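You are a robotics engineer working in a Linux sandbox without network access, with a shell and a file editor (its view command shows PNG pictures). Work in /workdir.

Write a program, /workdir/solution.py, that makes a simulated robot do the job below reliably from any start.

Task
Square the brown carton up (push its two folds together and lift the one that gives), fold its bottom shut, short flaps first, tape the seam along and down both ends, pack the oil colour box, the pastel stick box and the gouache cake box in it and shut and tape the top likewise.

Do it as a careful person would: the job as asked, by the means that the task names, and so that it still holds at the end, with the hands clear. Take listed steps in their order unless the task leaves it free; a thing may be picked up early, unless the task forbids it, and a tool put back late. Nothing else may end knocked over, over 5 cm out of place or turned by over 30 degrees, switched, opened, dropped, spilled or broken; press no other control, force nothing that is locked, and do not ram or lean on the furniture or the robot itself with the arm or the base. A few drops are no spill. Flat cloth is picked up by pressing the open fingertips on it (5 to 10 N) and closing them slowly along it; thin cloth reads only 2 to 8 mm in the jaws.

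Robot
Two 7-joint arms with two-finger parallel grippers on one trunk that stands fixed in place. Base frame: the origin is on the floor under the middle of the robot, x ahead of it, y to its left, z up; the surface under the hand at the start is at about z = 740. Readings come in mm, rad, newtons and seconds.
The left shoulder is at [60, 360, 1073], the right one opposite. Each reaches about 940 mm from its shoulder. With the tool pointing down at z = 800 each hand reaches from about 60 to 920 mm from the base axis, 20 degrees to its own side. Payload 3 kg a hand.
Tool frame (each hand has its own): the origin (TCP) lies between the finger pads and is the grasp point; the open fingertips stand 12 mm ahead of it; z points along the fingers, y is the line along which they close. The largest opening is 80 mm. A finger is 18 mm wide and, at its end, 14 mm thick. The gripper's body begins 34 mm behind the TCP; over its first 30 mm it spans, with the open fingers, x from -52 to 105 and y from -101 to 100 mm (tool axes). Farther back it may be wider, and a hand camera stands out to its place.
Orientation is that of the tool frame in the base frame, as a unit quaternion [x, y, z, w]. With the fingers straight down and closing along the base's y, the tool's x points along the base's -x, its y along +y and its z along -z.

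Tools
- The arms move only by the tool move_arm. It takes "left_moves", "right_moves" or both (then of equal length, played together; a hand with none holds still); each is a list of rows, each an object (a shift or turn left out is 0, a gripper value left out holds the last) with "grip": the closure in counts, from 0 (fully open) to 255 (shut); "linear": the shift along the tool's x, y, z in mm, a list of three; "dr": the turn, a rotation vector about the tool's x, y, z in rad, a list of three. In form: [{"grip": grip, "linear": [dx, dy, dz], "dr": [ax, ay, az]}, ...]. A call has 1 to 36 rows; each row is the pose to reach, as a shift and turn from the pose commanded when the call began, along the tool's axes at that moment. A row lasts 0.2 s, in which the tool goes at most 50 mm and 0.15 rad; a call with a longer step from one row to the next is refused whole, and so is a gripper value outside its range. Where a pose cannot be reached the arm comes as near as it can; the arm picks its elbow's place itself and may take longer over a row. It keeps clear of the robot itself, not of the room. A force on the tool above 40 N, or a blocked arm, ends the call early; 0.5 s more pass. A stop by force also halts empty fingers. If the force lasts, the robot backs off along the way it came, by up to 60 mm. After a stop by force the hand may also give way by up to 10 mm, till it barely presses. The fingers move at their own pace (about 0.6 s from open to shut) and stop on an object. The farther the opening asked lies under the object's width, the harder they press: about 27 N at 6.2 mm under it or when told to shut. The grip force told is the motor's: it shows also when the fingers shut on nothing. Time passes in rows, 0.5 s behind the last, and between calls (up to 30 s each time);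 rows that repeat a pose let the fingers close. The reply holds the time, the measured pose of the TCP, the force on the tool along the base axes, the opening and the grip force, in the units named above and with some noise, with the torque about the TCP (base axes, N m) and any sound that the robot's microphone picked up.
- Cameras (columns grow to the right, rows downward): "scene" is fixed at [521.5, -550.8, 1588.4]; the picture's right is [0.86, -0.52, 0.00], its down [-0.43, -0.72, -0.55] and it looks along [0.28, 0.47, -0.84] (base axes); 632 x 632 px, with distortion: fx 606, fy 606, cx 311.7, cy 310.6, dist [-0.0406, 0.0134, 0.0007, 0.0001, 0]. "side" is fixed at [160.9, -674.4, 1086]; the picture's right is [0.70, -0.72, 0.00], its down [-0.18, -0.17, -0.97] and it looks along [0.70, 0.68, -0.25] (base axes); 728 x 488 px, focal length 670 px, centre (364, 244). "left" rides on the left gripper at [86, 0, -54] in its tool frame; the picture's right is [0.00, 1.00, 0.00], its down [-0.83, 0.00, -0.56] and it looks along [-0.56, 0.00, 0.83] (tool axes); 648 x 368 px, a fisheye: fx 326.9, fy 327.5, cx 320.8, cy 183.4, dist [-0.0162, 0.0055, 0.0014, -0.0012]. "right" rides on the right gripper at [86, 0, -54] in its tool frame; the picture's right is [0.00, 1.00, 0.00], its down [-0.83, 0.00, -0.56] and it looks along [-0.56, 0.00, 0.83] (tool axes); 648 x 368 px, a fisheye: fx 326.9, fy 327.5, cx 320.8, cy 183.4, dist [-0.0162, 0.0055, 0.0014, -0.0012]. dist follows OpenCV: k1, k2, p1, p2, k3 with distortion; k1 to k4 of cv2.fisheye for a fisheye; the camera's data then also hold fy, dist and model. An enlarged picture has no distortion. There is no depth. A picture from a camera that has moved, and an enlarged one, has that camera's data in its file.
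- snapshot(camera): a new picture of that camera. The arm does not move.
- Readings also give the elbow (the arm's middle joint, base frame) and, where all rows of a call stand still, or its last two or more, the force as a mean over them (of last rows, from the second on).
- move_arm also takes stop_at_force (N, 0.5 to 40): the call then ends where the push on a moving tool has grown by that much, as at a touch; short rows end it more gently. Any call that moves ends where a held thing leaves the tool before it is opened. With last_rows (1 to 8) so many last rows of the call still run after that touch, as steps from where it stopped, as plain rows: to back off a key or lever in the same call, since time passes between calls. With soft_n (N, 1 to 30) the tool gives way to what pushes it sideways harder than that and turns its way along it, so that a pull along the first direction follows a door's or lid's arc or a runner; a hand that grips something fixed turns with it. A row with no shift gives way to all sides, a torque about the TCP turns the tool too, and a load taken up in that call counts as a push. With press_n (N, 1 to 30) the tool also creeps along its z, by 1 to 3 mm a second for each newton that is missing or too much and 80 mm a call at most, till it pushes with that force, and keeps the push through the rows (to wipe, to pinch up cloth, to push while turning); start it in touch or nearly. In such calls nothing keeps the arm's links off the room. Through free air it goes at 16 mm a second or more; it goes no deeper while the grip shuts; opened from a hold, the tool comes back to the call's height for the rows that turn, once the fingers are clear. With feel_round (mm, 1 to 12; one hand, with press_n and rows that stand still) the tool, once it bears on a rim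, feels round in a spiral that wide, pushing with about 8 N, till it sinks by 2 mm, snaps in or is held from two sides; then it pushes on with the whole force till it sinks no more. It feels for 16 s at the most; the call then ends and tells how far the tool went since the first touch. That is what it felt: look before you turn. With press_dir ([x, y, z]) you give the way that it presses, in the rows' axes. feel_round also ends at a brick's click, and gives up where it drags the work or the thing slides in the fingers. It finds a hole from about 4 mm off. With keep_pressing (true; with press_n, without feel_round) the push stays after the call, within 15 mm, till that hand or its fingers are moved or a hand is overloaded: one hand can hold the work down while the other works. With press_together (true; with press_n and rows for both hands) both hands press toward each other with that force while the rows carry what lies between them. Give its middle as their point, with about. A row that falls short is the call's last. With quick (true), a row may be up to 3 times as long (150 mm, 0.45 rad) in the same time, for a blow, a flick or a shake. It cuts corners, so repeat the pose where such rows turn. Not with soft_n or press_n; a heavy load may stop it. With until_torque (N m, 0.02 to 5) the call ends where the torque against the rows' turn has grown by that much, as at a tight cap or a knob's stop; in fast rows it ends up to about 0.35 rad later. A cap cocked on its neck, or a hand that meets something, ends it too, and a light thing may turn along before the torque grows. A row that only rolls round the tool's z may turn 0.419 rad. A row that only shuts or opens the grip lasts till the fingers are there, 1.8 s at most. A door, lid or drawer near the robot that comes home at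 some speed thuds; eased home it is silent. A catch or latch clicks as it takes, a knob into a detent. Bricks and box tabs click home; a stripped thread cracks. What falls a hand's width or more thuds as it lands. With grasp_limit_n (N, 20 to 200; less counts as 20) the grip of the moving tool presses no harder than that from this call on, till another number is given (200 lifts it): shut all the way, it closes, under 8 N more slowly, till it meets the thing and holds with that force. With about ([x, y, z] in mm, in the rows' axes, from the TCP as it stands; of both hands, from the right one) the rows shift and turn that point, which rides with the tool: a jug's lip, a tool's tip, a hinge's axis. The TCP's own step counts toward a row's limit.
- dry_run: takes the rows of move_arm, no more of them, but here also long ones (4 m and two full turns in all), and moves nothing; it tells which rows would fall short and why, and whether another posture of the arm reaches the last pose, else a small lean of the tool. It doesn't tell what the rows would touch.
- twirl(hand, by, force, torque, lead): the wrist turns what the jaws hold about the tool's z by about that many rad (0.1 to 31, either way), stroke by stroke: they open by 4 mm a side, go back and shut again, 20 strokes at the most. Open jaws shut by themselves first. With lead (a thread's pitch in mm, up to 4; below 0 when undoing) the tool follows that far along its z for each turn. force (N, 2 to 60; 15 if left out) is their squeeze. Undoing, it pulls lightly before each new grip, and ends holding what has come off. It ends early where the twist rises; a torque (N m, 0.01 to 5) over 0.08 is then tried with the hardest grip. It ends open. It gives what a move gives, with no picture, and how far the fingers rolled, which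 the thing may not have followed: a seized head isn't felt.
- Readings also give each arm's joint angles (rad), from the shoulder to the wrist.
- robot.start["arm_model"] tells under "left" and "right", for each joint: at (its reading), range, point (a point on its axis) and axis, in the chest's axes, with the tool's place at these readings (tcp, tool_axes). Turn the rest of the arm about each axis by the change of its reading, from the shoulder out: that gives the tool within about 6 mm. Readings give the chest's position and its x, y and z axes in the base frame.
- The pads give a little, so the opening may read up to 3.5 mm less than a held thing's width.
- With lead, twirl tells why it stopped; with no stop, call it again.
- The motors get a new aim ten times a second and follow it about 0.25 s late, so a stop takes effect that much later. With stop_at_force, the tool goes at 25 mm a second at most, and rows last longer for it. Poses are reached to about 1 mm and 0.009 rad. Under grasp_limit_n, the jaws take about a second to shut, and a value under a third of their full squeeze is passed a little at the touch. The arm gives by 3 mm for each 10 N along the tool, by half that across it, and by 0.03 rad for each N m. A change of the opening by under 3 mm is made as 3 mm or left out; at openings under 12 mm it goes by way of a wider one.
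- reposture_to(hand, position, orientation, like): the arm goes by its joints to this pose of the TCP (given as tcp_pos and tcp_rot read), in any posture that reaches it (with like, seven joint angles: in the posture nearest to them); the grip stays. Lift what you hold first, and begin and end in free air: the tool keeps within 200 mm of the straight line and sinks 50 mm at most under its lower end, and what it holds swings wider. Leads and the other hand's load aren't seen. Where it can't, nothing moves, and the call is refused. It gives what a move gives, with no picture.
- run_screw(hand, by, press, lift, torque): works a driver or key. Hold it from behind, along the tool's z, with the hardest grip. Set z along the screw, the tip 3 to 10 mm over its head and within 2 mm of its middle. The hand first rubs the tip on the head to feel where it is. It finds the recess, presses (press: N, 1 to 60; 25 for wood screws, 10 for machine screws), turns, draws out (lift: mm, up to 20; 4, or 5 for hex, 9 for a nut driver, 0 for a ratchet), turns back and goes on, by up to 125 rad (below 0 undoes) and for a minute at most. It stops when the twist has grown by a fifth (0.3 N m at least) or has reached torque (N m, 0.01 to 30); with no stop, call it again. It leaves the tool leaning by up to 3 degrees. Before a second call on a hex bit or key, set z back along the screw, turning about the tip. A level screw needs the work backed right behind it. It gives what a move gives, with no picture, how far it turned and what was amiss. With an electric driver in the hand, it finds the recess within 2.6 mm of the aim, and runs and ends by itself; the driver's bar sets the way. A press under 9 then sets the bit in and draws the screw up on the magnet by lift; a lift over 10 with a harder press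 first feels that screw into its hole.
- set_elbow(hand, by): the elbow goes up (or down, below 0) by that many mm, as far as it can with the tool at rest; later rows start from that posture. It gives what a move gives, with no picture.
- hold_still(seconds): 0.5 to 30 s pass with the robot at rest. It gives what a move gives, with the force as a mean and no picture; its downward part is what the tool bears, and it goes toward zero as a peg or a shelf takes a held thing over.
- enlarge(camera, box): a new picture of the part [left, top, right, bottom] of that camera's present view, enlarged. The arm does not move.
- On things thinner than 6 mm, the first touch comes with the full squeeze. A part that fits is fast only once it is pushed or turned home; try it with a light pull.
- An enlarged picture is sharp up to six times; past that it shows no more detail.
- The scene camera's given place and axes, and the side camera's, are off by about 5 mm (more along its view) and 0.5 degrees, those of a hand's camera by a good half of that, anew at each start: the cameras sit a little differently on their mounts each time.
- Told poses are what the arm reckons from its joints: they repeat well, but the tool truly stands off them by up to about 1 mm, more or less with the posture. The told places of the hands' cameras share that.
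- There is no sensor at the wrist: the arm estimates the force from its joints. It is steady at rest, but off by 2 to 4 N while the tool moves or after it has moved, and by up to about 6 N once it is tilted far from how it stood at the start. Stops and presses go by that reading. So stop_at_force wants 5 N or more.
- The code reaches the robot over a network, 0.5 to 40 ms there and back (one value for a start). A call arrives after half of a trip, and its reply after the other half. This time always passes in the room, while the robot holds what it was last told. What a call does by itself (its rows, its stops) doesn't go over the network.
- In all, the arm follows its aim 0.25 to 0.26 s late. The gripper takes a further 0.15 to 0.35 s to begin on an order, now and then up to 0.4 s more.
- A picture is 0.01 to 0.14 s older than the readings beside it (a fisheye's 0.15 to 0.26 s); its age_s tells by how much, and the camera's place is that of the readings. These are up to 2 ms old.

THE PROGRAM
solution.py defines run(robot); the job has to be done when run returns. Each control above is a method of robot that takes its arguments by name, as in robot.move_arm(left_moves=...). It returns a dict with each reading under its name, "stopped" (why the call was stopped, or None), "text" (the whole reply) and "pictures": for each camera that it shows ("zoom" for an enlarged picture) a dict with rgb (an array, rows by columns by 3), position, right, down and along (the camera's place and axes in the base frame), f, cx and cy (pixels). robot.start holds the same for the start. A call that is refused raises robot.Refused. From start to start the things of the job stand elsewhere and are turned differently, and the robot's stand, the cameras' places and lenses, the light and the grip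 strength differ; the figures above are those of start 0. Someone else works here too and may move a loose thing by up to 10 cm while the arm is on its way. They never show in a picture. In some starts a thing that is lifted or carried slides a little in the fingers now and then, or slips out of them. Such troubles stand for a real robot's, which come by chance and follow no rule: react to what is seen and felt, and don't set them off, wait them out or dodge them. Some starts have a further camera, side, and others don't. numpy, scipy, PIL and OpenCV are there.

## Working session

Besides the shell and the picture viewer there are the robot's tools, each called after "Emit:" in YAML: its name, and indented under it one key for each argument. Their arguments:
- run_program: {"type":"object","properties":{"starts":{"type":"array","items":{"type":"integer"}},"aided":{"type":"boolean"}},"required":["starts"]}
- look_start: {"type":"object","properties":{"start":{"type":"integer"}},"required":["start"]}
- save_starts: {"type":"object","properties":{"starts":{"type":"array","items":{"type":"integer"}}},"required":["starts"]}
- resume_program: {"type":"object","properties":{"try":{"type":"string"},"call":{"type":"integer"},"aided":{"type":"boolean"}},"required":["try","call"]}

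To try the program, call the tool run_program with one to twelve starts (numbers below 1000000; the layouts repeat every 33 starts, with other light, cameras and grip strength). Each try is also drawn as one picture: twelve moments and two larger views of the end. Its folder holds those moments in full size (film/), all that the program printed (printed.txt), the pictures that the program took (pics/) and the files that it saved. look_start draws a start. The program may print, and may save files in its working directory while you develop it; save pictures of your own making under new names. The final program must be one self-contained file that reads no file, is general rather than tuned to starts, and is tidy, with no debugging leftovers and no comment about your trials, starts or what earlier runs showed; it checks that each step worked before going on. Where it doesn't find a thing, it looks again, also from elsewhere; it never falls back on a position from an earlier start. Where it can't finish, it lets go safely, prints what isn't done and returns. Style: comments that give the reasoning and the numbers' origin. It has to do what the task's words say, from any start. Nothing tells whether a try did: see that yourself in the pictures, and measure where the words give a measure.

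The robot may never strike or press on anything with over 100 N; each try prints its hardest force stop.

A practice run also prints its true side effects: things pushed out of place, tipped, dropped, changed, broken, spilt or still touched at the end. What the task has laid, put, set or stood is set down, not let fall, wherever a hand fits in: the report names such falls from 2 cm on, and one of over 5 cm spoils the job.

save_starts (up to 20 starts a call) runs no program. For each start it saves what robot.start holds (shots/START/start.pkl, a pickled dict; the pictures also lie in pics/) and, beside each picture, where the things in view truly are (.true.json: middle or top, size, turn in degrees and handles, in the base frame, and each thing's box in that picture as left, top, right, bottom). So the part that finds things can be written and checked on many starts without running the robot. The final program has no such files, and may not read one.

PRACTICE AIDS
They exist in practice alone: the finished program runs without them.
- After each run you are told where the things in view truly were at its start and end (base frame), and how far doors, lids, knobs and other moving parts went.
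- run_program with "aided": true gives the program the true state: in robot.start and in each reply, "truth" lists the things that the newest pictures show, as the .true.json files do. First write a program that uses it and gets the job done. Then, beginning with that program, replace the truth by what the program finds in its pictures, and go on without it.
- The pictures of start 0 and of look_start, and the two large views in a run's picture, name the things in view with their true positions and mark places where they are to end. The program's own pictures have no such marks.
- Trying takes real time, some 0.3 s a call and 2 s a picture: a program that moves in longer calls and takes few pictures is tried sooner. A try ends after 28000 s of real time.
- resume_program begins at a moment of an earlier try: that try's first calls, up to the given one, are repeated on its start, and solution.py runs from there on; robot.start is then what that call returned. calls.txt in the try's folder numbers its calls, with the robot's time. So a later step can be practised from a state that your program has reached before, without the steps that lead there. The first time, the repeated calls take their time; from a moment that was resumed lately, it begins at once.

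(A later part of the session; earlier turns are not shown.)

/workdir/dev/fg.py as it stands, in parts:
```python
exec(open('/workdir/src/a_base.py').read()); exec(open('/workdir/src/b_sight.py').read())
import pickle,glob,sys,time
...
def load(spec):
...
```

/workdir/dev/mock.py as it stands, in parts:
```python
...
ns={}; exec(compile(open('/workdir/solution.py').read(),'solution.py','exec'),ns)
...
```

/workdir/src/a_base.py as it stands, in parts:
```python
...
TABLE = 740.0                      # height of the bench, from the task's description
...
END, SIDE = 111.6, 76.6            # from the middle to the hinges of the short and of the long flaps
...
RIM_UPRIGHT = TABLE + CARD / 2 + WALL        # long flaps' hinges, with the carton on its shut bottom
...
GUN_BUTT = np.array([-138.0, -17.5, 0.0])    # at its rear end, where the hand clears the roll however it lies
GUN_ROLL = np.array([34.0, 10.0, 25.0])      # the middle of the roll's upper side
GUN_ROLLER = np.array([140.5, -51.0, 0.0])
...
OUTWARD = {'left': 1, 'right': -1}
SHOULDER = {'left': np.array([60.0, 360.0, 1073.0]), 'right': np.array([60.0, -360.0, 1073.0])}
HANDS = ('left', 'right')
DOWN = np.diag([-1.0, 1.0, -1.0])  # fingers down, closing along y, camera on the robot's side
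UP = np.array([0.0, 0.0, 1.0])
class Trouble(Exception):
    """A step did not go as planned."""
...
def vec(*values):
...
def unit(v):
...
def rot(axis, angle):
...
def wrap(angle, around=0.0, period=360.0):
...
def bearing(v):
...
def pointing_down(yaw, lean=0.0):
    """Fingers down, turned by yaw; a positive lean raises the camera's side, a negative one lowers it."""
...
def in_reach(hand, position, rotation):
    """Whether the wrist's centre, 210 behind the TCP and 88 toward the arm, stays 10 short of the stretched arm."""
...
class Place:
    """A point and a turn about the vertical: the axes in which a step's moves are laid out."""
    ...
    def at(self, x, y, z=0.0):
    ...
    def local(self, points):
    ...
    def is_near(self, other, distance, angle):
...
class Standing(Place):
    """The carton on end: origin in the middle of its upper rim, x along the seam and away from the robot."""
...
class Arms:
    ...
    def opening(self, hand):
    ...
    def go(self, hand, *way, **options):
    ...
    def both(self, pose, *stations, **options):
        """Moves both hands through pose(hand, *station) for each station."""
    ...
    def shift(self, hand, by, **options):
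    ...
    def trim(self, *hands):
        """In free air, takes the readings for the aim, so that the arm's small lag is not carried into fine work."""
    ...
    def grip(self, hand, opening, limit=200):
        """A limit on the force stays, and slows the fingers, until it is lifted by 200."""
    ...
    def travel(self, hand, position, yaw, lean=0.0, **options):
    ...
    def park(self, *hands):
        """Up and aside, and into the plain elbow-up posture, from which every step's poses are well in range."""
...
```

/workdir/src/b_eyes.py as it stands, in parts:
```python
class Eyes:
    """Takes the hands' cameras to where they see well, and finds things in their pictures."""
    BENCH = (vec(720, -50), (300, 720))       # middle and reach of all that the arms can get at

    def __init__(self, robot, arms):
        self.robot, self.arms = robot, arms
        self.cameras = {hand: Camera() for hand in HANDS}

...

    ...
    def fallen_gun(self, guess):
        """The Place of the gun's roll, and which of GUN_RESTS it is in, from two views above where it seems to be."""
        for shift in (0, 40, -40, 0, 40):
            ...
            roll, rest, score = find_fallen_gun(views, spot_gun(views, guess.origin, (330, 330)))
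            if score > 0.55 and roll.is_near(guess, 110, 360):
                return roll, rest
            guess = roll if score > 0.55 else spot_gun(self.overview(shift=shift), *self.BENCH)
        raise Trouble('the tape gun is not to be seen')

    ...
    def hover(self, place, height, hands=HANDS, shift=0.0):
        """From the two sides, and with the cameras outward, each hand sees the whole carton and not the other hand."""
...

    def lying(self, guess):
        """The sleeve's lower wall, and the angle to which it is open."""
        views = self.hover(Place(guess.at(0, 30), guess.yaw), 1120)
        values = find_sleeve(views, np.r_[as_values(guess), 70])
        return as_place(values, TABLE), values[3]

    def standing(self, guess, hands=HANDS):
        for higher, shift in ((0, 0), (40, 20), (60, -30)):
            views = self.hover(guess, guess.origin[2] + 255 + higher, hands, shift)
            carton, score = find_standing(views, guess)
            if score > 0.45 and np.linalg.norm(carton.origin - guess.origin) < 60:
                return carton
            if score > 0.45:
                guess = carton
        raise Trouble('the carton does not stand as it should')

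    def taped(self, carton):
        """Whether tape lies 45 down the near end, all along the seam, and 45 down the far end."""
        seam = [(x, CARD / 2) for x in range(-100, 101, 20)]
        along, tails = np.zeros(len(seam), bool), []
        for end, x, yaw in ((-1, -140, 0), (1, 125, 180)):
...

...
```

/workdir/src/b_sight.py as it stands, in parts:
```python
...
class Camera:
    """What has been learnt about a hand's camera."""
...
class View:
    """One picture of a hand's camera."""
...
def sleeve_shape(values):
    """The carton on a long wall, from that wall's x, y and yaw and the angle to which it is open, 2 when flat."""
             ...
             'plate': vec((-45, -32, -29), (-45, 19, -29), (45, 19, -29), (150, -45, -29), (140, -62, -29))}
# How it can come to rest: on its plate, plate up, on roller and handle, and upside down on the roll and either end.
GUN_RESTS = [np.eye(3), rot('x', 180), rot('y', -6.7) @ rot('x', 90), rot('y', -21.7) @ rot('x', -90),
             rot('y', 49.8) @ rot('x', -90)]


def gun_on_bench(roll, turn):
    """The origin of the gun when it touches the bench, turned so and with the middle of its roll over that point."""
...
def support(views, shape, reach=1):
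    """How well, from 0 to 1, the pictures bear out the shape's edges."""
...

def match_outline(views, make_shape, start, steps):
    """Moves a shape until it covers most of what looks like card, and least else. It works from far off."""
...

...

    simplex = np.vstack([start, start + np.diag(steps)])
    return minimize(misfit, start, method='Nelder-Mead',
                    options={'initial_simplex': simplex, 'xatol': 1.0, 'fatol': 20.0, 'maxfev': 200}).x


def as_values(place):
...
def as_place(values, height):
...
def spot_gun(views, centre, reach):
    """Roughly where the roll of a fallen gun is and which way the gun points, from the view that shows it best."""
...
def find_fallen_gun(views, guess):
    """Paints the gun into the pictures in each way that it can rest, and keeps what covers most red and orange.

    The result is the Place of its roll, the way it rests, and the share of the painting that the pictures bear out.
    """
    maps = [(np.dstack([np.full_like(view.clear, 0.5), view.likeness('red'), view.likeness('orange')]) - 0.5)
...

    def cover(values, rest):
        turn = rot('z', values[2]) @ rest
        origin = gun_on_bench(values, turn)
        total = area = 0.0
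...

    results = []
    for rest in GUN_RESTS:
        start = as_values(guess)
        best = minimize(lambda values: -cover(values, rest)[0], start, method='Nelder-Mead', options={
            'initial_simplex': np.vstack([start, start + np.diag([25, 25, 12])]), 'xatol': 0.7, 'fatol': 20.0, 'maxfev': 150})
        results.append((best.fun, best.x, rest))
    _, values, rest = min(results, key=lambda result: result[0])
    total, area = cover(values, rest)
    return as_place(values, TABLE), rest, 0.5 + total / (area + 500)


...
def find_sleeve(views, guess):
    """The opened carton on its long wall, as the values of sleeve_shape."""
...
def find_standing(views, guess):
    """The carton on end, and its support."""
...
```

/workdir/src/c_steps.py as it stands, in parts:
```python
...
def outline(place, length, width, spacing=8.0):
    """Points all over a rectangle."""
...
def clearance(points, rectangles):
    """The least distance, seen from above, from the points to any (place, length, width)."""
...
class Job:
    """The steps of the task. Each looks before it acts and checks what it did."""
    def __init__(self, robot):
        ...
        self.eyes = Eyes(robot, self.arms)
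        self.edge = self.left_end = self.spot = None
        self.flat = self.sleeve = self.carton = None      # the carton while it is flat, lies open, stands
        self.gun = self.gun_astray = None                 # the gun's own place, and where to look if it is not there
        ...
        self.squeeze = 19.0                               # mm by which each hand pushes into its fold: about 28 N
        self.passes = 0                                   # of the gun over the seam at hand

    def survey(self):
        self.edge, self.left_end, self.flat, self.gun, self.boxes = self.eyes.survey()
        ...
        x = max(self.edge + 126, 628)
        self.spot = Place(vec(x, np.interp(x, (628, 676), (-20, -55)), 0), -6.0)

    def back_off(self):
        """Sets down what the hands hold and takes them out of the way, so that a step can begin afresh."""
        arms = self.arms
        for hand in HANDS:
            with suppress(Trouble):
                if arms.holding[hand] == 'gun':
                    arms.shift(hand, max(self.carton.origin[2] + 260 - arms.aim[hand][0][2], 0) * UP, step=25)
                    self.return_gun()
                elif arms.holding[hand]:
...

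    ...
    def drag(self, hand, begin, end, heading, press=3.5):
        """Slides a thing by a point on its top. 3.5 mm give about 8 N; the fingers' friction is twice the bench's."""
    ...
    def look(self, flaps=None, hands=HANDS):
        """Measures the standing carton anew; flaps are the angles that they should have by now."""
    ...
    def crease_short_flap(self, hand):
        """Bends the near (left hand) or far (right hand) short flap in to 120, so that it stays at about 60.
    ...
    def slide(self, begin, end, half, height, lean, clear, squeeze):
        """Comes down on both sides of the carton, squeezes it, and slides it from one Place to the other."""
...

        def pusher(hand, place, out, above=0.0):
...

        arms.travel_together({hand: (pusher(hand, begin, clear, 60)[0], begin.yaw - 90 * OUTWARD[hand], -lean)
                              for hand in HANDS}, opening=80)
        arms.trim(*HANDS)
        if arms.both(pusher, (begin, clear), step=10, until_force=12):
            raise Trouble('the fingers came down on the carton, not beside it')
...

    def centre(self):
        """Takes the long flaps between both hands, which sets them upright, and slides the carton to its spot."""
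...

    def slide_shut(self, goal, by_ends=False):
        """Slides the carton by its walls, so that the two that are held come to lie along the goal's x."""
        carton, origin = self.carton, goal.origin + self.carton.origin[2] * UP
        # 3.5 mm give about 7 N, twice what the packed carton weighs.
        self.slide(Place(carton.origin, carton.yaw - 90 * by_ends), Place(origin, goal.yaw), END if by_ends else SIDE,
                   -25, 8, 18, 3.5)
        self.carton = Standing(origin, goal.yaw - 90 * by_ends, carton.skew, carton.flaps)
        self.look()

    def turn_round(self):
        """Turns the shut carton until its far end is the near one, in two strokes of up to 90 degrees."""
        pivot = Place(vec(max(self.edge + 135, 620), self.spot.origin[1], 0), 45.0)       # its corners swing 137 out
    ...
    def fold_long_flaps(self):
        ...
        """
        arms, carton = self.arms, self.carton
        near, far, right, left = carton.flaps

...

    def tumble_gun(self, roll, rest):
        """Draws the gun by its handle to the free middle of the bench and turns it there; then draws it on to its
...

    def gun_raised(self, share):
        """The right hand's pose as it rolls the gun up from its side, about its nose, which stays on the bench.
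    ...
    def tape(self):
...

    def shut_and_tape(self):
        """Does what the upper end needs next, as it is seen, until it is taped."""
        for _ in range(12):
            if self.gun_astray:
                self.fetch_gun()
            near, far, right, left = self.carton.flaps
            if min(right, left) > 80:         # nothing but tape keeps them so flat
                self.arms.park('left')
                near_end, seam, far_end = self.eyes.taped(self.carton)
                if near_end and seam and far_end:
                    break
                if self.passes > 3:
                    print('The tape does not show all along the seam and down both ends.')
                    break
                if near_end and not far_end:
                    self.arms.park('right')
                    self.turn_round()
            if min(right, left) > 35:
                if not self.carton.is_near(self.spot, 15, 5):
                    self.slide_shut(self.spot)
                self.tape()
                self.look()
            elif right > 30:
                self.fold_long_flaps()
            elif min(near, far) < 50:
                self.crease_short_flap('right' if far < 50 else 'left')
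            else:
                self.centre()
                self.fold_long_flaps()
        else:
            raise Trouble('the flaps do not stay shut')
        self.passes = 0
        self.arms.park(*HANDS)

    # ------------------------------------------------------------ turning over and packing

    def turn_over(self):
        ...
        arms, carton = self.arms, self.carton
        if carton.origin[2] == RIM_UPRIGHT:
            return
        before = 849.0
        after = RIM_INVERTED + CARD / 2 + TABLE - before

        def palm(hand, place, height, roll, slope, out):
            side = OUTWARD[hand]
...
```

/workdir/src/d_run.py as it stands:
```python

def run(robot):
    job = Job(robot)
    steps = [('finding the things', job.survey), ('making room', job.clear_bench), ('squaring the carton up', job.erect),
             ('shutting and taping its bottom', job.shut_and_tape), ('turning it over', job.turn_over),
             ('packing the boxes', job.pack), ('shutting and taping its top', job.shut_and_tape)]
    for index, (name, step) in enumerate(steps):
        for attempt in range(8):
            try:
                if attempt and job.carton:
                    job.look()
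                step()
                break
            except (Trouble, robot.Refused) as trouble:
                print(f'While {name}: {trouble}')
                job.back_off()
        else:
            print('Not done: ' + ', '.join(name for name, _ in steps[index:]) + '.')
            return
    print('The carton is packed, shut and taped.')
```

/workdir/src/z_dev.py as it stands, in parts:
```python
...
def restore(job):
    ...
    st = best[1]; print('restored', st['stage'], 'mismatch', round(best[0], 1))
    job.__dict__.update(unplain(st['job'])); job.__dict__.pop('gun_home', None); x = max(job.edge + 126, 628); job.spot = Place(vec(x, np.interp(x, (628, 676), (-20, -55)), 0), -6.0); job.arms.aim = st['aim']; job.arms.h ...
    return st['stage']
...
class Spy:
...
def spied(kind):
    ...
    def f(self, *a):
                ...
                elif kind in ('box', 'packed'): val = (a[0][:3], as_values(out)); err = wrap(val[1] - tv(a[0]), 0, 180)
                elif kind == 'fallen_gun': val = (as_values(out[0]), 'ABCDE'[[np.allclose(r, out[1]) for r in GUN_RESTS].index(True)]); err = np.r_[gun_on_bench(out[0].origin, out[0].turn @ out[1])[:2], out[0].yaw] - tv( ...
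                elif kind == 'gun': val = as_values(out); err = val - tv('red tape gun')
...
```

View /workdir/tmp/a.png

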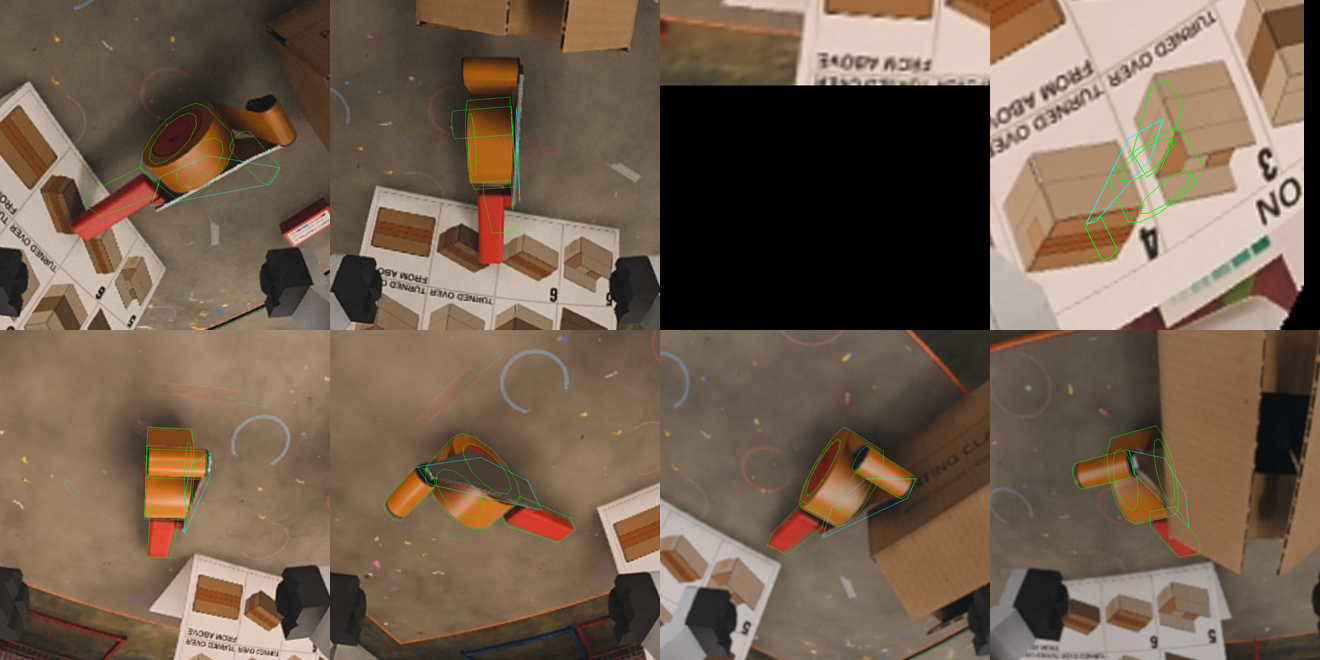

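```bash
cd /workdir && cp -r src tmp/src_074 && python3 - <<'E'
import re
def sub(path, old, new):
    s=open(path).read(); assert s.count(old)==1,(path,old[:60],s.count(old)); open(path,'w').write(s.replace(old,new))
B='src/b_sight.py'
sub(B,'''# How it can come to rest: on its plate, plate up, on roller and handle, and upside down on the roll and either end.
GUN_RESTS = [np.eye(3), rot('x', 180), rot('y', -6.7) @ rot('x', 90), rot('y', -21.7) @ rot('x', -90),
             rot('y', 49.8) @ rot('x', -90)]
''','''# How it can come to rest, as (roll, pitch): on its plate, plate up, on roller and handle, and upside down on the roll
# of tape, with the handle on the bench, propped up by something, or in the air.
GUN_RESTS = [(0, 0), (180, 0), (90, -7), (-90, -22), (-90, 10), (-90, 50)]
''')
sub(B,'''    The result is the Place of its roll, the way it rests, and the share of the painting that the pictures bear out.
''','''    The result is the Place of its roll, its turn within that, and the share of the painting that the pictures bear out.
''')
sub(B,'''    def cover(values, rest):
        turn = rot('z', values[2]) @ rest
''','''    def resting(values, roll):
        return rot('y', values[3] if abs(roll) == 90 else 0) @ rot('x', roll)

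    def cover(values, roll):
        turn = rot('z', values[2]) @ resting(values, roll)
''')
sub(B,'''    for rest in GUN_RESTS:
        start = as_values(guess)
        best = minimize(lambda values: -cover(values, rest)[0], start, method='Nelder-Mead', options={
            'initial_simplex': np.vstack([start, start + np.diag([25, 25, 12])]), 'xatol': 0.7, 'fatol': 20.0, 'maxfev': 150})
        results.append((best.fun, best.x, rest))
    _, values, rest = min(results, key=lambda result: result[0])
    total, area = cover(values, rest)
    return as_place(values, TABLE), rest, 0.5 + total / (area + 500)
''','''    for roll, pitch in GUN_RESTS:
        values = np.r_[as_values(guess), pitch]
        for steps in (vec(25, 25, 12, 3), vec(-8, -8, -5, 8)):
            values = descend(lambda v: -cover(v, roll)[0], values, steps, 120)
        results.append((cover(values, roll), values, roll))
    (total, area), values, roll = max(results, key=lambda result: result[0])
    return as_place(values, TABLE), resting(values, roll), (total + area / 2) / (area + 500)
''')
sub(B,'''    simplex = np.vstack([start, start + np.diag(steps)])
    return minimize(misfit, start, method='Nelder-Mead',
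                    options={'initial_simplex': simplex, 'xatol': 1.0, 'fatol': 20.0, 'maxfev': 200}).x
''','''    return descend(misfit, start, steps, 200)
''')
sub(B,'''def match_outline(views''','''def descend(misfit, start, steps, tries):
    """The values near the start with the least misfit, which is counted in pixels."""
    simplex = np.vstack([start, start + np.diag(steps)])
    return minimize(misfit, start, method='Nelder-Mead',
                    options={'initial_simplex': simplex, 'xatol': 1.0, 'fatol': 20.0, 'maxfev': tries}).x


def match_outline(views''')
E
cat > tmp/t2.py <<'E'
exec(open('/workdir/dev/fg.py').read())
from multiprocessing import Pool
cv2.setNumThreads(1)
def one(f):
    o=pickle.load(open(f,'rb')); cams={h:Camera(**d) for h,d in o['cams'].items()}
    P=o['pics']; out=[]
    idx=[len(P)-2] if len(P)<40 else [0,8]
    for i in idx:
        views=[View(q,q['opening'],cams[q['hand']]) for q in P[i:i+2]]
        c=np.mean([q['position'] for q in P[i:i+2]],axis=0); ray=unit((c-SHOULDER['right'])*vec(1,1,0)); g=c+ray*200
        t=time.process_time()
        roll,rest,score=find_fallen_gun(views,spot_gun(views,g,(330,330)))
        T=o['truth'].get('red tape gun'); err=''
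        if T: err=np.r_[gun_on_bench(roll.origin,roll.turn@rest)[:2]-T['centre'][:2],wrap(roll.yaw-T['yaw'])]
        out.append(f"{f.split('/')[3][9:]}:{f.split('/')[-1][:3]}:{i} {as_values(roll)} r{np.degrees(np.arctan2(-rest[1,2],rest[1,1])):.0f} p{np.degrees(np.arctan2(-rest[2,0],rest[0,0])):.0f} s{score:.2f} {err} {time.process_time()-t:.1f}s")
    return out
with Pool(4) as p:
    for r in p.map(one,sorted(glob.glob('/workdir/runs/074*/obs/*fallen*'))): print(*r,sep='\n')
E
python3 tmp/t2.py | sed 's/  */ /g'
```

```text
100:024:8 [ 655.8 -242.3 -34.5] r-0 p-0 s0.68 [ 2.2 -1.3 0.5] 4.9s
100:026:0 [ 655.9 -242.2 -34.4] r-0 p-0 s0.67 [ 2.2 -1.3 0.6] 3.8s
100:027:0 [ 680.9 -550. 7. ] r-0 p-0 s0.67 [1.4 0.9 0. ] 3.9s
100:032:2 [ 646. -351.4 -35.7] r-0 p-0 s0.67 [ 1.6 -2.7 0.3] 4.8s
100:033:0 [ 682.4 -550.3 6.5] r-0 p-0 s0.67 [1.7 1. 0.5] 3.9s
100:038:0 [ 724.1 -510.7 -34.8] r-0 p-0 s0.73 [ 2.5 -2.5 0.2] 3.7s
100:039:0 [ 683.8 -549.6 6.9] r-0 p-0 s0.68 [ 2.2 0.4 -0.1] 3.6s
100:044:8 [ 715.1 -220.3 142. ] r-0 p-0 s0.65 [-3. 1.6 0. ] 4.5s
100:046:0 [ 715.3 -221. 142.9] r-0 p-0 s0.67 [-2.5 1.5 0.9] 4.8s
100:047:0 [ 659.9 -391.2 -171.4] r-0 p-0 s0.63 [-3.9 -1.2 -0.4] 4.2s
100:048:2 [ 664.1 -427.9 -80.5] r-0 p-0 s0.69 [-1.4 -3. 0.5] 5.0s
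100:049:0 [ 683. -549.2 6.9] r-0 p-0 s0.68 [ 1.4 0.7 -0.1] 5.1s
100:054:8 [ 798.2 -58. -156.5] r-0 p-0 s0.59 [-2.6 -1.3 0.5] 4.7s
100:056:0 [ 797. -57.7 -156.9] r-0 p-0 s0.63 [-3.6 -1.1 0.1] 4.6s
100:057:0 [ 709. -278.8 -134.5] r-0 p-0 s0.64 [-2.3 -2.6 0.5] 4.9s
100:058:0 [ 666.7 -430.4 -44.4] r-0 p-0 s0.75 [ 1.5 -1.8 -0.4] 4.5s
100:059:0 [ 683.2 -551.4 6.4] r-0 p-0 s0.67 [2.6 0.8 0.4] 4.6s
104:023:0 [ 741.8 -402.1 -30.9] r-0 p-0 s0.73 [ 5.5 -1.2 0.1] 4.3s
104:024:0 [ 685.8 -449.4 7.5] r-0 p-0 s0.70 [ 3.4 1.3 -0.5] 4.7s
104:029:0 [1134.2 315.4 -136.3] r-0 p-0 s0.00 [381.9 387.1 45.7] 3.8s
104:029:8 [ 734.5 -39.5 -181.3] r-90 p-2 s0.68 [-1.2 0.7 0.7] 5.3s
104:031:0 [957.8 297.5 -69.5] r-0 p-0 s0.00 [166.5 366.8 112.5] 4.2s
104:031:8 [ 735.1 -39.2 -181.2] r-90 p-1 s0.68 [-0.6 1.1 0.8] 4.9s
104:033:0 [1542. 424.1 -192.1] r180 p-0 s0.00 [803.1 448.2 -10.1] 4.3s
104:033:8 [ 735.1 -39.6 -181.8] r-90 p-2 s0.67 [-0.7 0.3 0.2] 4.4s
107:027:0 [ 760.1 -378.8 -26.8] r-0 p-0 s0.70 [ 3.2 -1.4 0.2] 5.0s
107:028:0 [ 737. -401.2 4.5] r-0 p-0 s0.66 [1.9 0.2 0.5] 4.9s
107:033:2 [ 695.5 -256.2 22. ] r90 p-7 s0.73 [2.3 1.5 0. ] 5.0s
107:034:0 [ 704. -425.7 11.6] r-0 p-0 s0.69 [1.7 1.6 0.6] 4.8s
107:035:0 [ 737.4 -401.6 3.7] r-0 p-0 s0.66 [ 2.1 0.2 -0.3] 3.4s
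107:040:8 [ 797.9 -134.4 -153.9] r-90 p-22 s0.53 [-5.4 -0.9 1.1] 5.2s
107:041:0 [ 752.2 -351.2 -153.2] r-90 p-22 s0.64 [-4.3 -2.3 -0.2] 4.9s
107:042:2 [ 824.9 -347. -156.1] r-90 p-22 s0.67 [-4.8 -1.8 0.9] 4.8s
107:043:2 [ 891.6 -333.3 -155.2] r-90 p-22 s0.67 [-4.3 -1.5 0.8] 3.8s
107:044:0 [1455.6 -119.8 69.6] r-0 p-0 s0.00 [ 468.1 135.9 -138.4] 3.1s
107:044:8 [ 472.7 1421.9 433.5] r-0 p-0 s0.00 [-512.3 1677.4 -134.5] 4.4s
107:046:0 [1479. -41. 24.1] r-0 p-0 s0.00 [467. 227. 176.1] 2.7s
107:046:8 [ 449.9 1507.2 534. ] r-0 p-0 s0.00 [-500.2 1804.6 -34. ] 2.7s
107:048:0 [1505.4 -145.3 164. ] r-0 p-0 s0.00 [555.8 145.9 -44. ] 3.4s
107:048:8 [ 480.9 1556.1 544.7] r-0 p-0 s0.00 [-471. 1859.8 -23.3] 3.4s
113:026:2 [ 783.8 -418.3 -40.4] r-0 p-0 s0.68 [ 2.5 -0.9 0.6] 3.6s
113:027:0 [ 793. -599.6 9.9] r-0 p-0 s0.66 [3.3 2.7 0.9] 3.2s
113:032:2 [ 902.6 -472.3 -72.7] r-0 p-0 s0.69 [ 1. -1.8 0.3] 4.0s
113:034:0 [ 902.5 -472. -72.9] r-0 p-0 s0.69 [ 0.9 -1.4 0.1] 4.0s
113:035:0 [ 792.5 -603.7 9. ] r-0 p-0 s0.66 [4.5 1.1 0. ] 3.3s
113:040:0 [ 800.3 -574.4 -20.9] r-0 p-0 s0.69 [3. 0.4 1.1] 3.4s
113:041:0 [ 791.4 -600.7 9.9] r-0 p-0 s0.66 [3.6 1.7 0.9] 3.2s
113:046:16 [ 730.8 -175.7 -169.8] r-90 p-22 s0.58 [-4.5 0.5 2.2] 2.9s
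113:048:0 [ 731.7 -175. -165.3] r-90 p-22 s0.54 [-4.2 1. 1.7] 3.0s
113:050:0 [ 730.3 -176. -165.4] r-90 p-22 s0.55 [-3.6 0.9 1.6] 2.9s
```

```bash
cd /workdir && cat > dev/ed.py <<'E'
def sub(path, old, new):
    path='/workdir/src/'+path
    s=open(path).read(); assert s.count(old)==1,(path,old[:70],s.count(old)); open(path,'w').write(s.replace(old,new))
def between(path, a, b, new):
    path='/workdir/src/'+path
    s=open(path).read(); assert s.count(a)==1,(a,s.count(a)); i=s.index(a); j=s.index(b,i); open(path,'w').write(s[:i]+new+s[j:])
A,B,EY,C,D='a_base.py','b_sight.py','b_eyes.py','c_steps.py','d_run.py'
E
python3 - <<'E'
exec(open('/workdir/dev/ed.py').read())
sub(EY,'''        """The Place of the gun's roll, and which of GUN_RESTS it is in, from two views above where it seems to be."""''','''        """The Place of the gun's roll and the gun's turn within that, from two views above where it seems to be."""''')
sub(EY,'''            if score > 0.55 and roll.is_near(guess, 110, 360):
                return roll, rest
            guess = roll if score > 0.55 else''','''            if score > 0.42 and roll.is_near(guess, 110, 360):
                return roll, rest
            guess = roll if score > 0.42 else''')
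sub(C,'''        arms = self.arms
        for hand in HANDS:
            with suppress(Trouble):
                if arms.holding[hand] == 'gun':''','''        arms = self.arms
        if self.gun_astray is self.gun:
            self.gun_astray = Place(arms.aim['right'][0], 0.0)
        for hand in HANDS:
            with suppress(Trouble):
                if arms.holding[hand] == 'gun':''')
sub(C,'''            with suppress(Trouble):
                arms.shift(hand, -60 * arms.aim[hand][1][:, 2], step=20)
''','''            with suppress(Trouble):       # straight up if it can: flaps that rise with the fingers would go along sideways
                back = -arms.aim[hand][1][:, 2]
                arms.shift(hand, 70 * (UP if back[2] > 0.6 else back), step=12)
''')
sub(C,'''    def turn_round(self):''','''    def slide_to_spot(self):
        """The walls slip along between the fingers, so each pair of them sets the carton's place in one direction."""
        if abs(self.spot.local(self.carton.origin)[1]) > 12 or abs(self.carton.yaw - self.spot.yaw) > 5:
            self.slide_shut(self.spot)
        if abs(self.spot.local(self.carton.origin)[0]) > 16:
            self.slide_shut(Place(self.spot.origin, self.spot.yaw + 90), by_ends=True)

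    def turn_round(self):''')
between(C,'''    def slide_shut(self, goal''','''    def slide_to_spot''','''    def slide_shut(self, goal, by_ends=False):
        """Slides the carton by its walls, so that the two that are held come to lie along the goal's x."""
        carton, origin = self.carton, goal.origin + self.carton.origin[2] * UP
        quarter = by_ends * (90 if goal.yaw > carton.yaw else -90)
        # 3.5 mm give about 7 N, twice what the packed carton weighs.
        self.slide(Place(carton.origin, carton.yaw + quarter), Place(origin, goal.yaw), END if by_ends else SIDE,
                   -25, 8, 18, 3.5)
        self.carton = Standing(origin, wrap(goal.yaw - quarter, 0, 180), carton.skew, carton.flaps)
        self.look()

''')
E
grep -n "def turn_round" -A8 src/c_steps.py; dev/lg 073 "standing|== " 30 120
```

```text
455:    def turn_round(self):
456-        """Turns the shut carton until its far end is the near one, in two strokes of up to 90 degrees."""
457-        pivot = Place(vec(max(self.edge + 135, 620), self.spot.origin[1], 0), 45.0)       # its corners swing 137 out
458-        self.slide_shut(pivot)
459-        self.slide_shut(pivot, by_ends=True)
460-
461-    def fold_long_flaps(self):
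462-        """Folds the long flaps flat, one after the other. They come back to about 50, and keep the short ones down.
463-
 # 1 standing[2] [628. -81.1 -5.6 0. 90. 90. 90. 90.] ERR [1.5 -0.1 -0.6 2.9 0. 0. -0.3 -0.3]
 # 3 standing[2] [624.5 -71. 44.6 0. 90. 90. 90. 90.] ERR [-2.5 -2.5 -0.4 2.4 0. 0. -0.3 -0.3]
 # == slide_shut at t=423.8
 # 4 standing[2] [607.5 -88.8 -42.9 0. 90. 90. 90. 90.] ERR [0.5 -1.3 0.1 1.7 0. 0. -0.3 -0.3]
 # == slide_shut at t=443.2
 # == turn_round at t=443.2
 # 5 standing[2] [616.7 -74.3 -6.3 0. 90. 90. 90. 90.] ERR [0.2 -0.3 -0.3 2.6 0. 0. -0.2 -0.3]
 # == slide_shut at t=457.9
 # 6 standing[1] [617.1 -74.9 -6. 0. 90. 90. 90. 90.] ERR [1.1 0.1 0. 2.2 0. 0. -0.2 -0.3]
 # == hold_seam at t=465.9
 # == tape at t=540.0
 # 8 standing[2] [617.1 -75. -6. 0. 90. 90. 90. 90.] ERR [0.6 -0. 0. 1.9 0. 0. -0.3 -0.3]
 # == shut_and_tape at t=569.3
 # 10 standing[2] [625.2 -74.9 -5.9 2.4 -0.9 0.3 1.4 0.9] ERR [-0.8 0.6 0.1 0.2 -0.9 0.3 0.8 0.5]
 # == turn_over at t=599.3
```

```bash
cd /workdir && python3 - <<'E'
exec(open('/workdir/dev/ed.py').read())
between(C,'''    def slide_shut(self, goal''','''    def fold_long_flaps''','''    def slide_shut(self, goal, quarter=0):
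        """Slides the carton until the walls that are held lie along the goal's x: the long ones, or with a quarter
        turn of the hands the short ones."""
        carton, origin = self.carton, goal.origin + self.carton.origin[2] * UP
        # 3.5 mm give about 7 N, twice what the packed carton weighs.
        self.slide(Place(carton.origin, carton.yaw + quarter), Place(origin, goal.yaw), END if quarter else SIDE,
                   -25, 8, 18, 3.5)
        self.carton = Standing(origin, wrap(goal.yaw - quarter, 0, 180), carton.skew, carton.flaps)
        self.look()

    def slide_to_spot(self):
        """The walls slip along between the fingers, so each pair of them sets the carton's place in one direction."""
        if abs(self.spot.local(self.carton.origin)[1]) > 12 or abs(self.carton.yaw - self.spot.yaw) > 5:
            self.slide_shut(self.spot)
        if abs(self.spot.local(self.carton.origin)[0]) > 16:
            self.slide_shut(Place(self.spot.origin, self.spot.yaw + 90), 90)

    def turn_round(self):
        """Turns the shut carton until its far end is the near one, in two strokes of up to 90 degrees."""
        pivot = Place(vec(max(self.edge + 135, 620), self.spot.origin[1], 0), 45.0)       # its corners swing 137 out
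        self.slide_shut(pivot)
        self.slide_shut(pivot, -90)

''')
sub(C,'''(pusher(hand, begin, clear, 60)[0], begin.yaw - 90 * OUTWARD[hand], -lean)
                              for hand in HANDS}, opening=80)
        arms.trim(*HANDS)
''','''(pusher(hand, begin, clear, 100)[0], begin.yaw - 90 * OUTWARD[hand], -lean)
                              for hand in HANDS}, opening=80)
        arms.trim(*HANDS)
        arms.both(pusher, (begin, clear, 45), step=25)
''')
between(C,'''    def tumble_gun(self''','''    def gun_raised''','''    def tumble_gun(self, roll, rest, part):
        """Draws the gun by that part to the free middle of the bench and turns it there; then draws it on to its
        place if it lies on its plate, or else rolls it a quarter turn toward that, far enough for it to tip over."""
        arms, azimuth = self.arms, bearing(roll.origin - SHOULDER['right'])
        yaw = wrap(roll.yaw, azimuth + 45)
        reverse = 180 * (abs(yaw - azimuth - 45) > 140)       # where the last joint ends, the hand goes the other way round
        yaw = wrap(yaw + reverse, azimuth + 45)
        goal = yaw + 90 if reverse else self.gun.yaw
        tip = 85 if rest[2, 2] < -0.9 else 50 * rest[1, 2]

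        def hand(point, heading, share=0.0, above=5.0):
            tilt = rot('z', heading) @ rot('y', 15 * share) @ rot('x', tip * share)     # 15 keep the hand off the bench
            turn = tilt @ rot('z', reverse) @ rest
            return gun_on_bench(point, turn) + turn @ part + above * UP, tilt @ DOWN

        grasp = hand(roll.origin, yaw, above=2)[0]
        arms.travel('right', grasp * vec(1, 1, 0) + 1000 * UP, yaw, opening=80)
        arms.go('right', (grasp + 60 * UP, None), step=25)
        arms.trim('right')
        if not arms.go('right', (grasp, pointing_down(yaw)), step=10, until_force=12):
            arms.grip('right', 0)
            if arms.opening('right') > 15:
                way = [hand(roll.origin, yaw)] + [hand(self.open_bench, heading) for heading in np.linspace(yaw, goal, 16)]
                if not reverse:
                    way += [hand(self.open_bench, goal, share) for share in np.linspace(0.1, 1, 10)] if tip else [
                        hand(self.gun.at(*GUN_ROLL), goal, above=2)]
                arms.holding['right'] = 'fallen gun'
                with suppress(Slipped):
                    arms.go('right', *way, step=25, turn=6)
                arms.holding['right'] = None
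                self.gun_astray = Place(self.open_bench, 0.0)
        arms.grip('right', 80)
        arms.shift('right', -90 * arms.aim['right'][1][:, 2], step=15)

    def fetch_gun(self):
        """If the gun has fallen, brings it back to its place and onto its plate."""
        arms = self.arms
        for _ in range(12):
            if not self.gun_astray:
                return
            arms.park(*HANDS)
            roll, rest = self.eyes.fallen_gun(self.gun_astray)
            self.gun_astray, turn, carton = roll, roll.turn @ rest, self.carton
            gun, is_flat = Place(gun_on_bench(roll.origin, turn), roll.yaw), abs(rest[2, 2]) > 0.9
            # On edge it is taken by what stands highest, or the hand's body would meet that.
            middle = GUN_ROLL * vec(1, 1, 0)
            part = GUN_BUTT if is_flat else max((GUN_BUTT, GUN_ROLLER, middle + 35 * turn[2]), key=lambda p: turn[2] @ p)
            grasp, way = gun.origin + turn @ part, (self.open_bench - roll.origin) * vec(1, 1, 0)
            swept = np.vstack([outline(Place(place + k * way, roll.yaw), *size) for k in np.linspace(0, 1, 8)
                               for place, size in ((gun.origin, (307, 125)), (grasp, (224, 204)))])
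            blocked = clearance(swept, [(carton, 2 * END, 2 * SIDE)]) < 15
            if rest[2, 2] > 0.9 and gun.is_near(self.gun, 25, 12):
                self.gun_astray = None
            elif blocked and self.carton_aside(gun):
                continue
            elif in_reach('right', grasp, pointing_down(0)) and not (blocked and is_flat):
                self.tumble_gun(roll, rest, part)
            else:
                heading = bearing(roll.origin - SHOULDER['right'])
                top = Place(roll.origin, heading).at(-25, 0, 56) if is_flat else grasp + 15 * UP
                arms.travel('right', Place(top, heading).at(-150, 0, 180), heading + 180, 20)
                self.drag('right', top, top + way * min(250 / np.linalg.norm(way), 1), heading, 5)
                self.gun_astray = Place(arms.aim['right'][0], 0.0)
        raise Trouble('the tape gun could not be brought back')

    def carton_aside(self):
        """Slides the carton to the left, as far as the boxes allow. Tells whether that was left to do, and worked."""
        if self.carton.origin[1] > 80:
            return False
        try:
            self.slide_shut(Place(vec(self.carton.origin[0], 100, 0), self.spot.yaw))
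        except Trouble:                   # the gun lies where the fingers would go
            self.back_off()
            self.look()
            return False
        return True

''')
sub(C,'self.carton_aside(gun)','self.carton_aside()')
sub(C,'''        self.edge = self.left_end = self.spot = None
''','''        self.edge = self.left_end = self.spot = self.open_bench = None
''')
sub(C,'''-55)), 0), -6.0)
''','''-55)), 0), -6.0)
        self.open_bench = vec(self.edge + 215, -430, 0)       # where the gun can be turned round without meeting anything
''')
between(C,'''    def shut_and_tape''','''    # ------------------------------------------------------------ turning over''','''    def shut_and_tape(self):
        """Does what the upper end needs next, as it is seen, until it is taped."""
        for _ in range(14):
            near, far, right, left = self.carton.flaps
            near_end = far_end = False
            if min(right, left) > 80:         # nothing but tape keeps them so flat
                self.arms.park('left')
                near_end, seam, far_end = self.eyes.taped(self.carton)
                if near_end and seam and far_end:
                    break
                if self.passes > 3:
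                    self.doubts.append('the tape does not show all along a seam and down both its ends')
                    break
            self.fetch_gun()
            if near_end and not far_end:
                self.slide_to_spot()
                self.turn_round()
            if min(right, left) > 35:
                self.slide_to_spot()
                self.tape()
                self.look()
            elif right > 30:
                self.fold_long_flaps()
            elif min(near, far) < 50:
                self.crease_short_flap('right' if far < 50 else 'left')
            else:
                self.centre()
                self.fold_long_flaps()
        else:
            raise Trouble('the flaps do not stay shut')
        self.passes = 0
        self.arms.park(*HANDS)

''')
sub(C,'''        self.passes = 0                                   # of the gun over the seam at hand
''','''        self.passes = 0                                   # of the gun over the seam at hand
        self.doubts = []                                  # what was given up on, for the report
''')
open('/workdir/src/d_run.py','w').write('''

def run(robot):
    job = Job(robot)
    steps = [('finding the things', job.survey), ('making room', job.clear_bench), ('squaring the carton up', job.erect),
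             ('shutting and taping its bottom', job.shut_and_tape), ('turning it over', job.turn_over),
             ('packing the boxes', job.pack), ('shutting and taping its top', job.shut_and_tape),
             ('putting the tape gun back', job.fetch_gun)]
    for index, (name, step) in enumerate(steps):
        for attempt in range(8):
            try:
                if attempt and job.carton:
                    job.look()
                step()
                break
            except (Trouble, robot.Refused) as trouble:
                print(f'While {name}: {trouble}')
                job.back_off()
        else:
            job.doubts += [name for name, _ in steps[index:]]
            break
    print('Not done: ' + '; '.join(job.doubts) + '.' if job.doubts else 'The carton is packed, shut and taped.')
''')
sub(C,'''        if carton.origin[2] == RIM_UPRIGHT:
            return
        before''','''        if carton.origin[2] == RIM_UPRIGHT:
            return
        self.fetch_gun()
        self.slide_to_spot()
        carton, before = self.carton, 849.0
        before_''')
sub(C,'''        before_ = 849.0
''','')
sub(C,'''        arms, carton = self.arms, self.carton
        if carton.origin[2] == RIM_UPRIGHT:''','''        if self.carton.origin[2] == RIM_UPRIGHT:''')
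sub(C,'''        carton, before = self.carton, 849.0
''','''        arms, carton, before = self.arms, self.carton, 849.0
''')
sub('z_dev.py',"job.__dict__.pop('gun_home', None); x = max(job.edge + 126, 628); job.spot = Place(vec(x, np.interp(x, (628, 676), (-20, -55)), 0), -6.0); ","job.open_bench = vec(job.edge + 215, -430, 0); ")
sub('z_dev.py',"'ABCDE'[[np.allclose(r, out[1]) for r in GUN_RESTS].index(True)])","out[1][2])")
E
grep -n "def turn_over" -A12 src/c_steps.py; cat dev/mock.py
```

```text
770:    def turn_over(self):
771-        """Squeezes the long walls between both open hands and rolls the carton end over end."""
772-        if self.carton.origin[2] == RIM_UPRIGHT:
773-            return
774-        self.fetch_gun()
775-        self.slide_to_spot()
776-        arms, carton, before = self.arms, self.carton, 849.0
777-        after = RIM_INVERTED + CARD / 2 + TABLE - before
778-
779-        def palm(hand, place, height, roll, slope, out):
780-            side = OUTWARD[hand]
781-            # Camera below at first, above in the end; the wrist slopes up either way, to keep the arm off the bench.
782-            rotation = rot('y', roll) @ pointing_down(-90 * side, -90) @ rot('y', slope if roll < 90 else -slope)
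# mock.py RUN : plays solution.py against a kinematic stub that hands out RUN's pictures (catches Python errors only)
import sys,os,glob,pickle,numpy as np,shutil
from scipy.spatial.transform import Rotation as Ro
run=sys.argv[1]; shutil.rmtree('/workdir/tmp/mock',ignore_errors=True); os.makedirs('/workdir/tmp/mock'); os.chdir('/workdir/tmp/mock')
ns={}; exec(compile(open('/workdir/solution.py').read(),'solution.py','exec'),ns)
pics=[(p,o['truth']) for f in sorted(glob.glob(f'/workdir/runs/{run}/obs/*.pkl')) for o in [pickle.load(open(f,'rb'))] for p in o['pics']]
class R:
    class Refused(Exception): pass
    def __init__(s):
        s.p={'left':np.array([570.,208,978]),'right':np.array([540.,-200,1077])}; s.r={h:np.diag([-1.,1,-1]) for h in s.p}; s.o={h:80. for h in s.p}; s.t=0; s.k=0; s.start=s.reply(); s.calls=0
    def reply(s):
        d=dict(t=s.t,stopped=None,text='heard: rip, snap')
        for h,sd in (('left',1),('right',-1)):
            v=s.p[h]-ns['SHOULDER'][h]; q7=sd*((np.degrees(np.arctan2(s.r[h][1,1],s.r[h][0,1]))-90-np.degrees(np.arctan2(v[1],v[0]))))
            d.update({h+'_tcp_pos':s.p[h].tolist(),h+'_tcp_rot':Ro.from_matrix(s.r[h]).as_quat().tolist(),h+'_contact_force':[0,0,0],h+'_moment':[0,0,0],h+'_opening':s.o[h],h+'_grasp_force':int(os.environ.get('G',22)),h+'_joint angles':[0,0,0,2,0,1,np.radians((q7+225)%360-225)]})
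        return d
    def move_arm(s,**a):
        s.calls+=1
        for h in s.p:
            rows=a.get(h+'_moves')
            if not rows: continue
            assert len(rows)<=36
            l=np.array([[0,0,0]]+[r.get('linear',[0,0,0]) for r in rows]); q=Ro.from_rotvec([[0,0,0]]+[r.get('dr',[0,0,0]) for r in rows])
            assert np.linalg.norm(np.diff(l,axis=0),axis=1).max()<=50 and (q[:-1].inv()*q[1:]).magnitude().max()<=.15
            s.p[h]=s.p[h]+s.r[h]@l[-1]; s.r[h]=s.r[h]@q[-1].as_matrix(); s.t+=.2*len(rows)/sum(k.endswith('moves') for k in a)
            if 'grip' in rows[-1]:
                g=rows[-1]['grip']; s.o[h]=80*(1-g/255) if g<255 else (s.o[h]-21 if h=='left' else 3 if 47<s.o[h]<55 else 22)
        s.t+=.5; return s.reply()
    def hold_still(s,seconds): s.t+=seconds; return s.reply()
    def reposture_to(s,hand,position,orientation,like=None): s.p[hand]=np.array(position); s.r[hand]=Ro.from_quat(orientation).as_matrix(); return s.reply()
    def snapshot(s,camera):
        c=s.p[camera]+s.r[camera]@[86,0,-54]
        i=min((i for i,(p,_) in enumerate(pics) if p['hand']==camera),key=lambda i: np.linalg.norm(pics[i][0]['position']-c)+60*np.linalg.norm(pics[i][0]['right']-s.r[camera][:,1])+(i-s.k)*(12 if i>s.k else -40)+30*(i==s.k))
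        s.k=i; return dict(pictures={camera:pics[i][0]},truth=list(pics[i][1].values()))
Eyes,Place=ns['Eyes'],ns['Place']; seen={}
def ideal(kind,f):
    f0=getattr(Eyes,kind)
    def g(self,*a):
        seen[kind]=seen.get(kind,0)+1
        if seen[kind]<3:
            try: f0(self,*a)
            except ns['Trouble'] as e: print('(mock)',kind,e)
        return f(*a)
    setattr(Eyes,kind,g)
def fallen(g,*a):
    n=seen['fallen_gun']%6; RS=ns['GUN_RESTS']; V=ns['vec']
    return [(Place(HOME[0].at(*ns['GUN_ROLL']),HOME[0].yaw),RS[0]),(Place(V(930,-69,740),-143),RS[0]),(Place(V(930,-69,740),-143),RS[2]),(Place(V(700,-400,740),-150),RS[1]),(Place(V(700,-400,740),20),RS[1]),(Place(V(700,-400,740),20),RS[4])][n]
HOME=[]
for k,f in dict(fallen_gun=fallen,box=lambda n,g,*a:g,gun=lambda g,*a:(HOME.append(g),g)[1],flat=lambda g,*a:g,standing=lambda g,*a:g,lying=lambda g,*a:(g,70),taped=lambda *a:(True,True,seen['taped']%2==0),packed=lambda n,c,fl,*a:Place(np.r_[c.origin[:2],fl+ns['BOXES'][n][2]],c.yaw+90)).items(): ideal(k,f)
r=R(); ns['run'](r); print('mock ended t',round(r.t),'calls',r.calls)
```

```bash
cd /workdir && cat > tmp/t3.py <<'E'
exec(open('/workdir/dev/fg.py').read())
for f in sorted(glob.glob('/workdir/runs/07*/obs/*lying*')+glob.glob('/workdir/runs/069*/obs/*lying*')):
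    o=pickle.load(open(f,'rb')); cams={h:Camera(**d) for h,d in o['cams'].items()}
    views=[View(q,q['opening'],cams[q['hand']]) for q in o['pics']]
    g=Place(**o['guess'][2]); v=find_sleeve(views,np.r_[as_values(g),70])
    print(f.split('/')[3],v,round(support(views,sleeve_shape(v)),2),[round(support(views,sleeve_shape(v+d)),2) for d in (vec(30,20,25,0),vec(-20,40,-40,-20))])
E
python3 tmp/t3.py
```

```text
069_start100 [663.   60.2  -1.1  70.5] 0.63 [np.float64(0.1), np.float64(0.21)]
069_start104 [653.4  62.6   3.4  69.2] 0.64 [np.float64(0.17), np.float64(0.23)]
069_start113 [665.1  60.    2.2  70.1] 0.64 [np.float64(0.15), np.float64(0.17)]
074_start100 [666.   59.4  -4.3  69.6] 0.62 [np.float64(0.12), np.float64(0.19)]
074_start104 [654.7  60.3   2.9  69.5] 0.63 [np.float64(0.16), np.float64(0.23)]
074_start107 [666.8  62.9  -1.1  70.4] 0.66 [np.float64(0.14), np.float64(0.21)]
074_start113 [669.   63.1   1.5  69. ] 0.64 [np.float64(0.14), np.float64(0.19)]
```

```bash
cd /workdir && python3 - <<'E'
exec(open('/workdir/dev/ed.py').read())
sub(C,"if self.gun_astray is self.gun:","if self.gun and self.gun_astray is self.gun:")
between(EY,'''    def lying(self''','''    def taped''','''    def lying(self, guess):
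        """The sleeve's lower wall, and the angle to which it is open."""
        for higher, shift in self.VANTAGES:
            views = self.hover(Place(guess.at(0, 30), guess.yaw), 1120 + higher, HANDS, shift)
            values = find_sleeve(views, np.r_[as_values(guess), 70])
            if support(views, sleeve_shape(values)) > self.SUPPORTED:
                return as_place(values, TABLE), values[3]
        raise Trouble('the carton does not lie as it should')

    def standing(self, guess, hands=HANDS):
        for higher, shift in self.VANTAGES:
            views = self.hover(guess, guess.origin[2] + 255 + higher, hands, shift)
            carton, score = find_standing(views, guess)
            if score > self.SUPPORTED and np.linalg.norm(carton.origin - guess.origin) < 60:
                return carton
            if score > self.SUPPORTED:
                guess = carton
        raise Trouble('the carton does not stand as it should')

''')
sub(EY,'''that the arms can get at
''','''that the arms can get at
    VANTAGES = ((0, 0), (40, 20), (60, -30))  # how much higher and farther out a look at the carton is tried again
    SUPPORTED = 0.44                          # a shape in its right place has over 0.6, in a wrong one under 0.3
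''')
s=open('/workdir/dev/mock.py').read()
s=s.replace("RS=ns['GUN_RESTS'];","RS=[ns['rot']('y',p)@ns['rot']('x',r) for r,p in ns['GUN_RESTS']];")
open('/workdir/dev/mock.py','w').write(s)
E
dev/m "" dev/x2.py && G=42 timeout 500 python3 dev/mock.py 063_start18 | tail; dev/m && timeout 500 python3 dev/mock.py 063_start18 | tail
```

```text
(mock) fallen_gun the tape gun is not to be seen
recovered at 483
recovered at 637
recovered at 783
recovered at 936
recovered at 1086
mock ended t 1097 calls 592
The carton is packed, shut and taped.
mock ended t 834 calls 457
```

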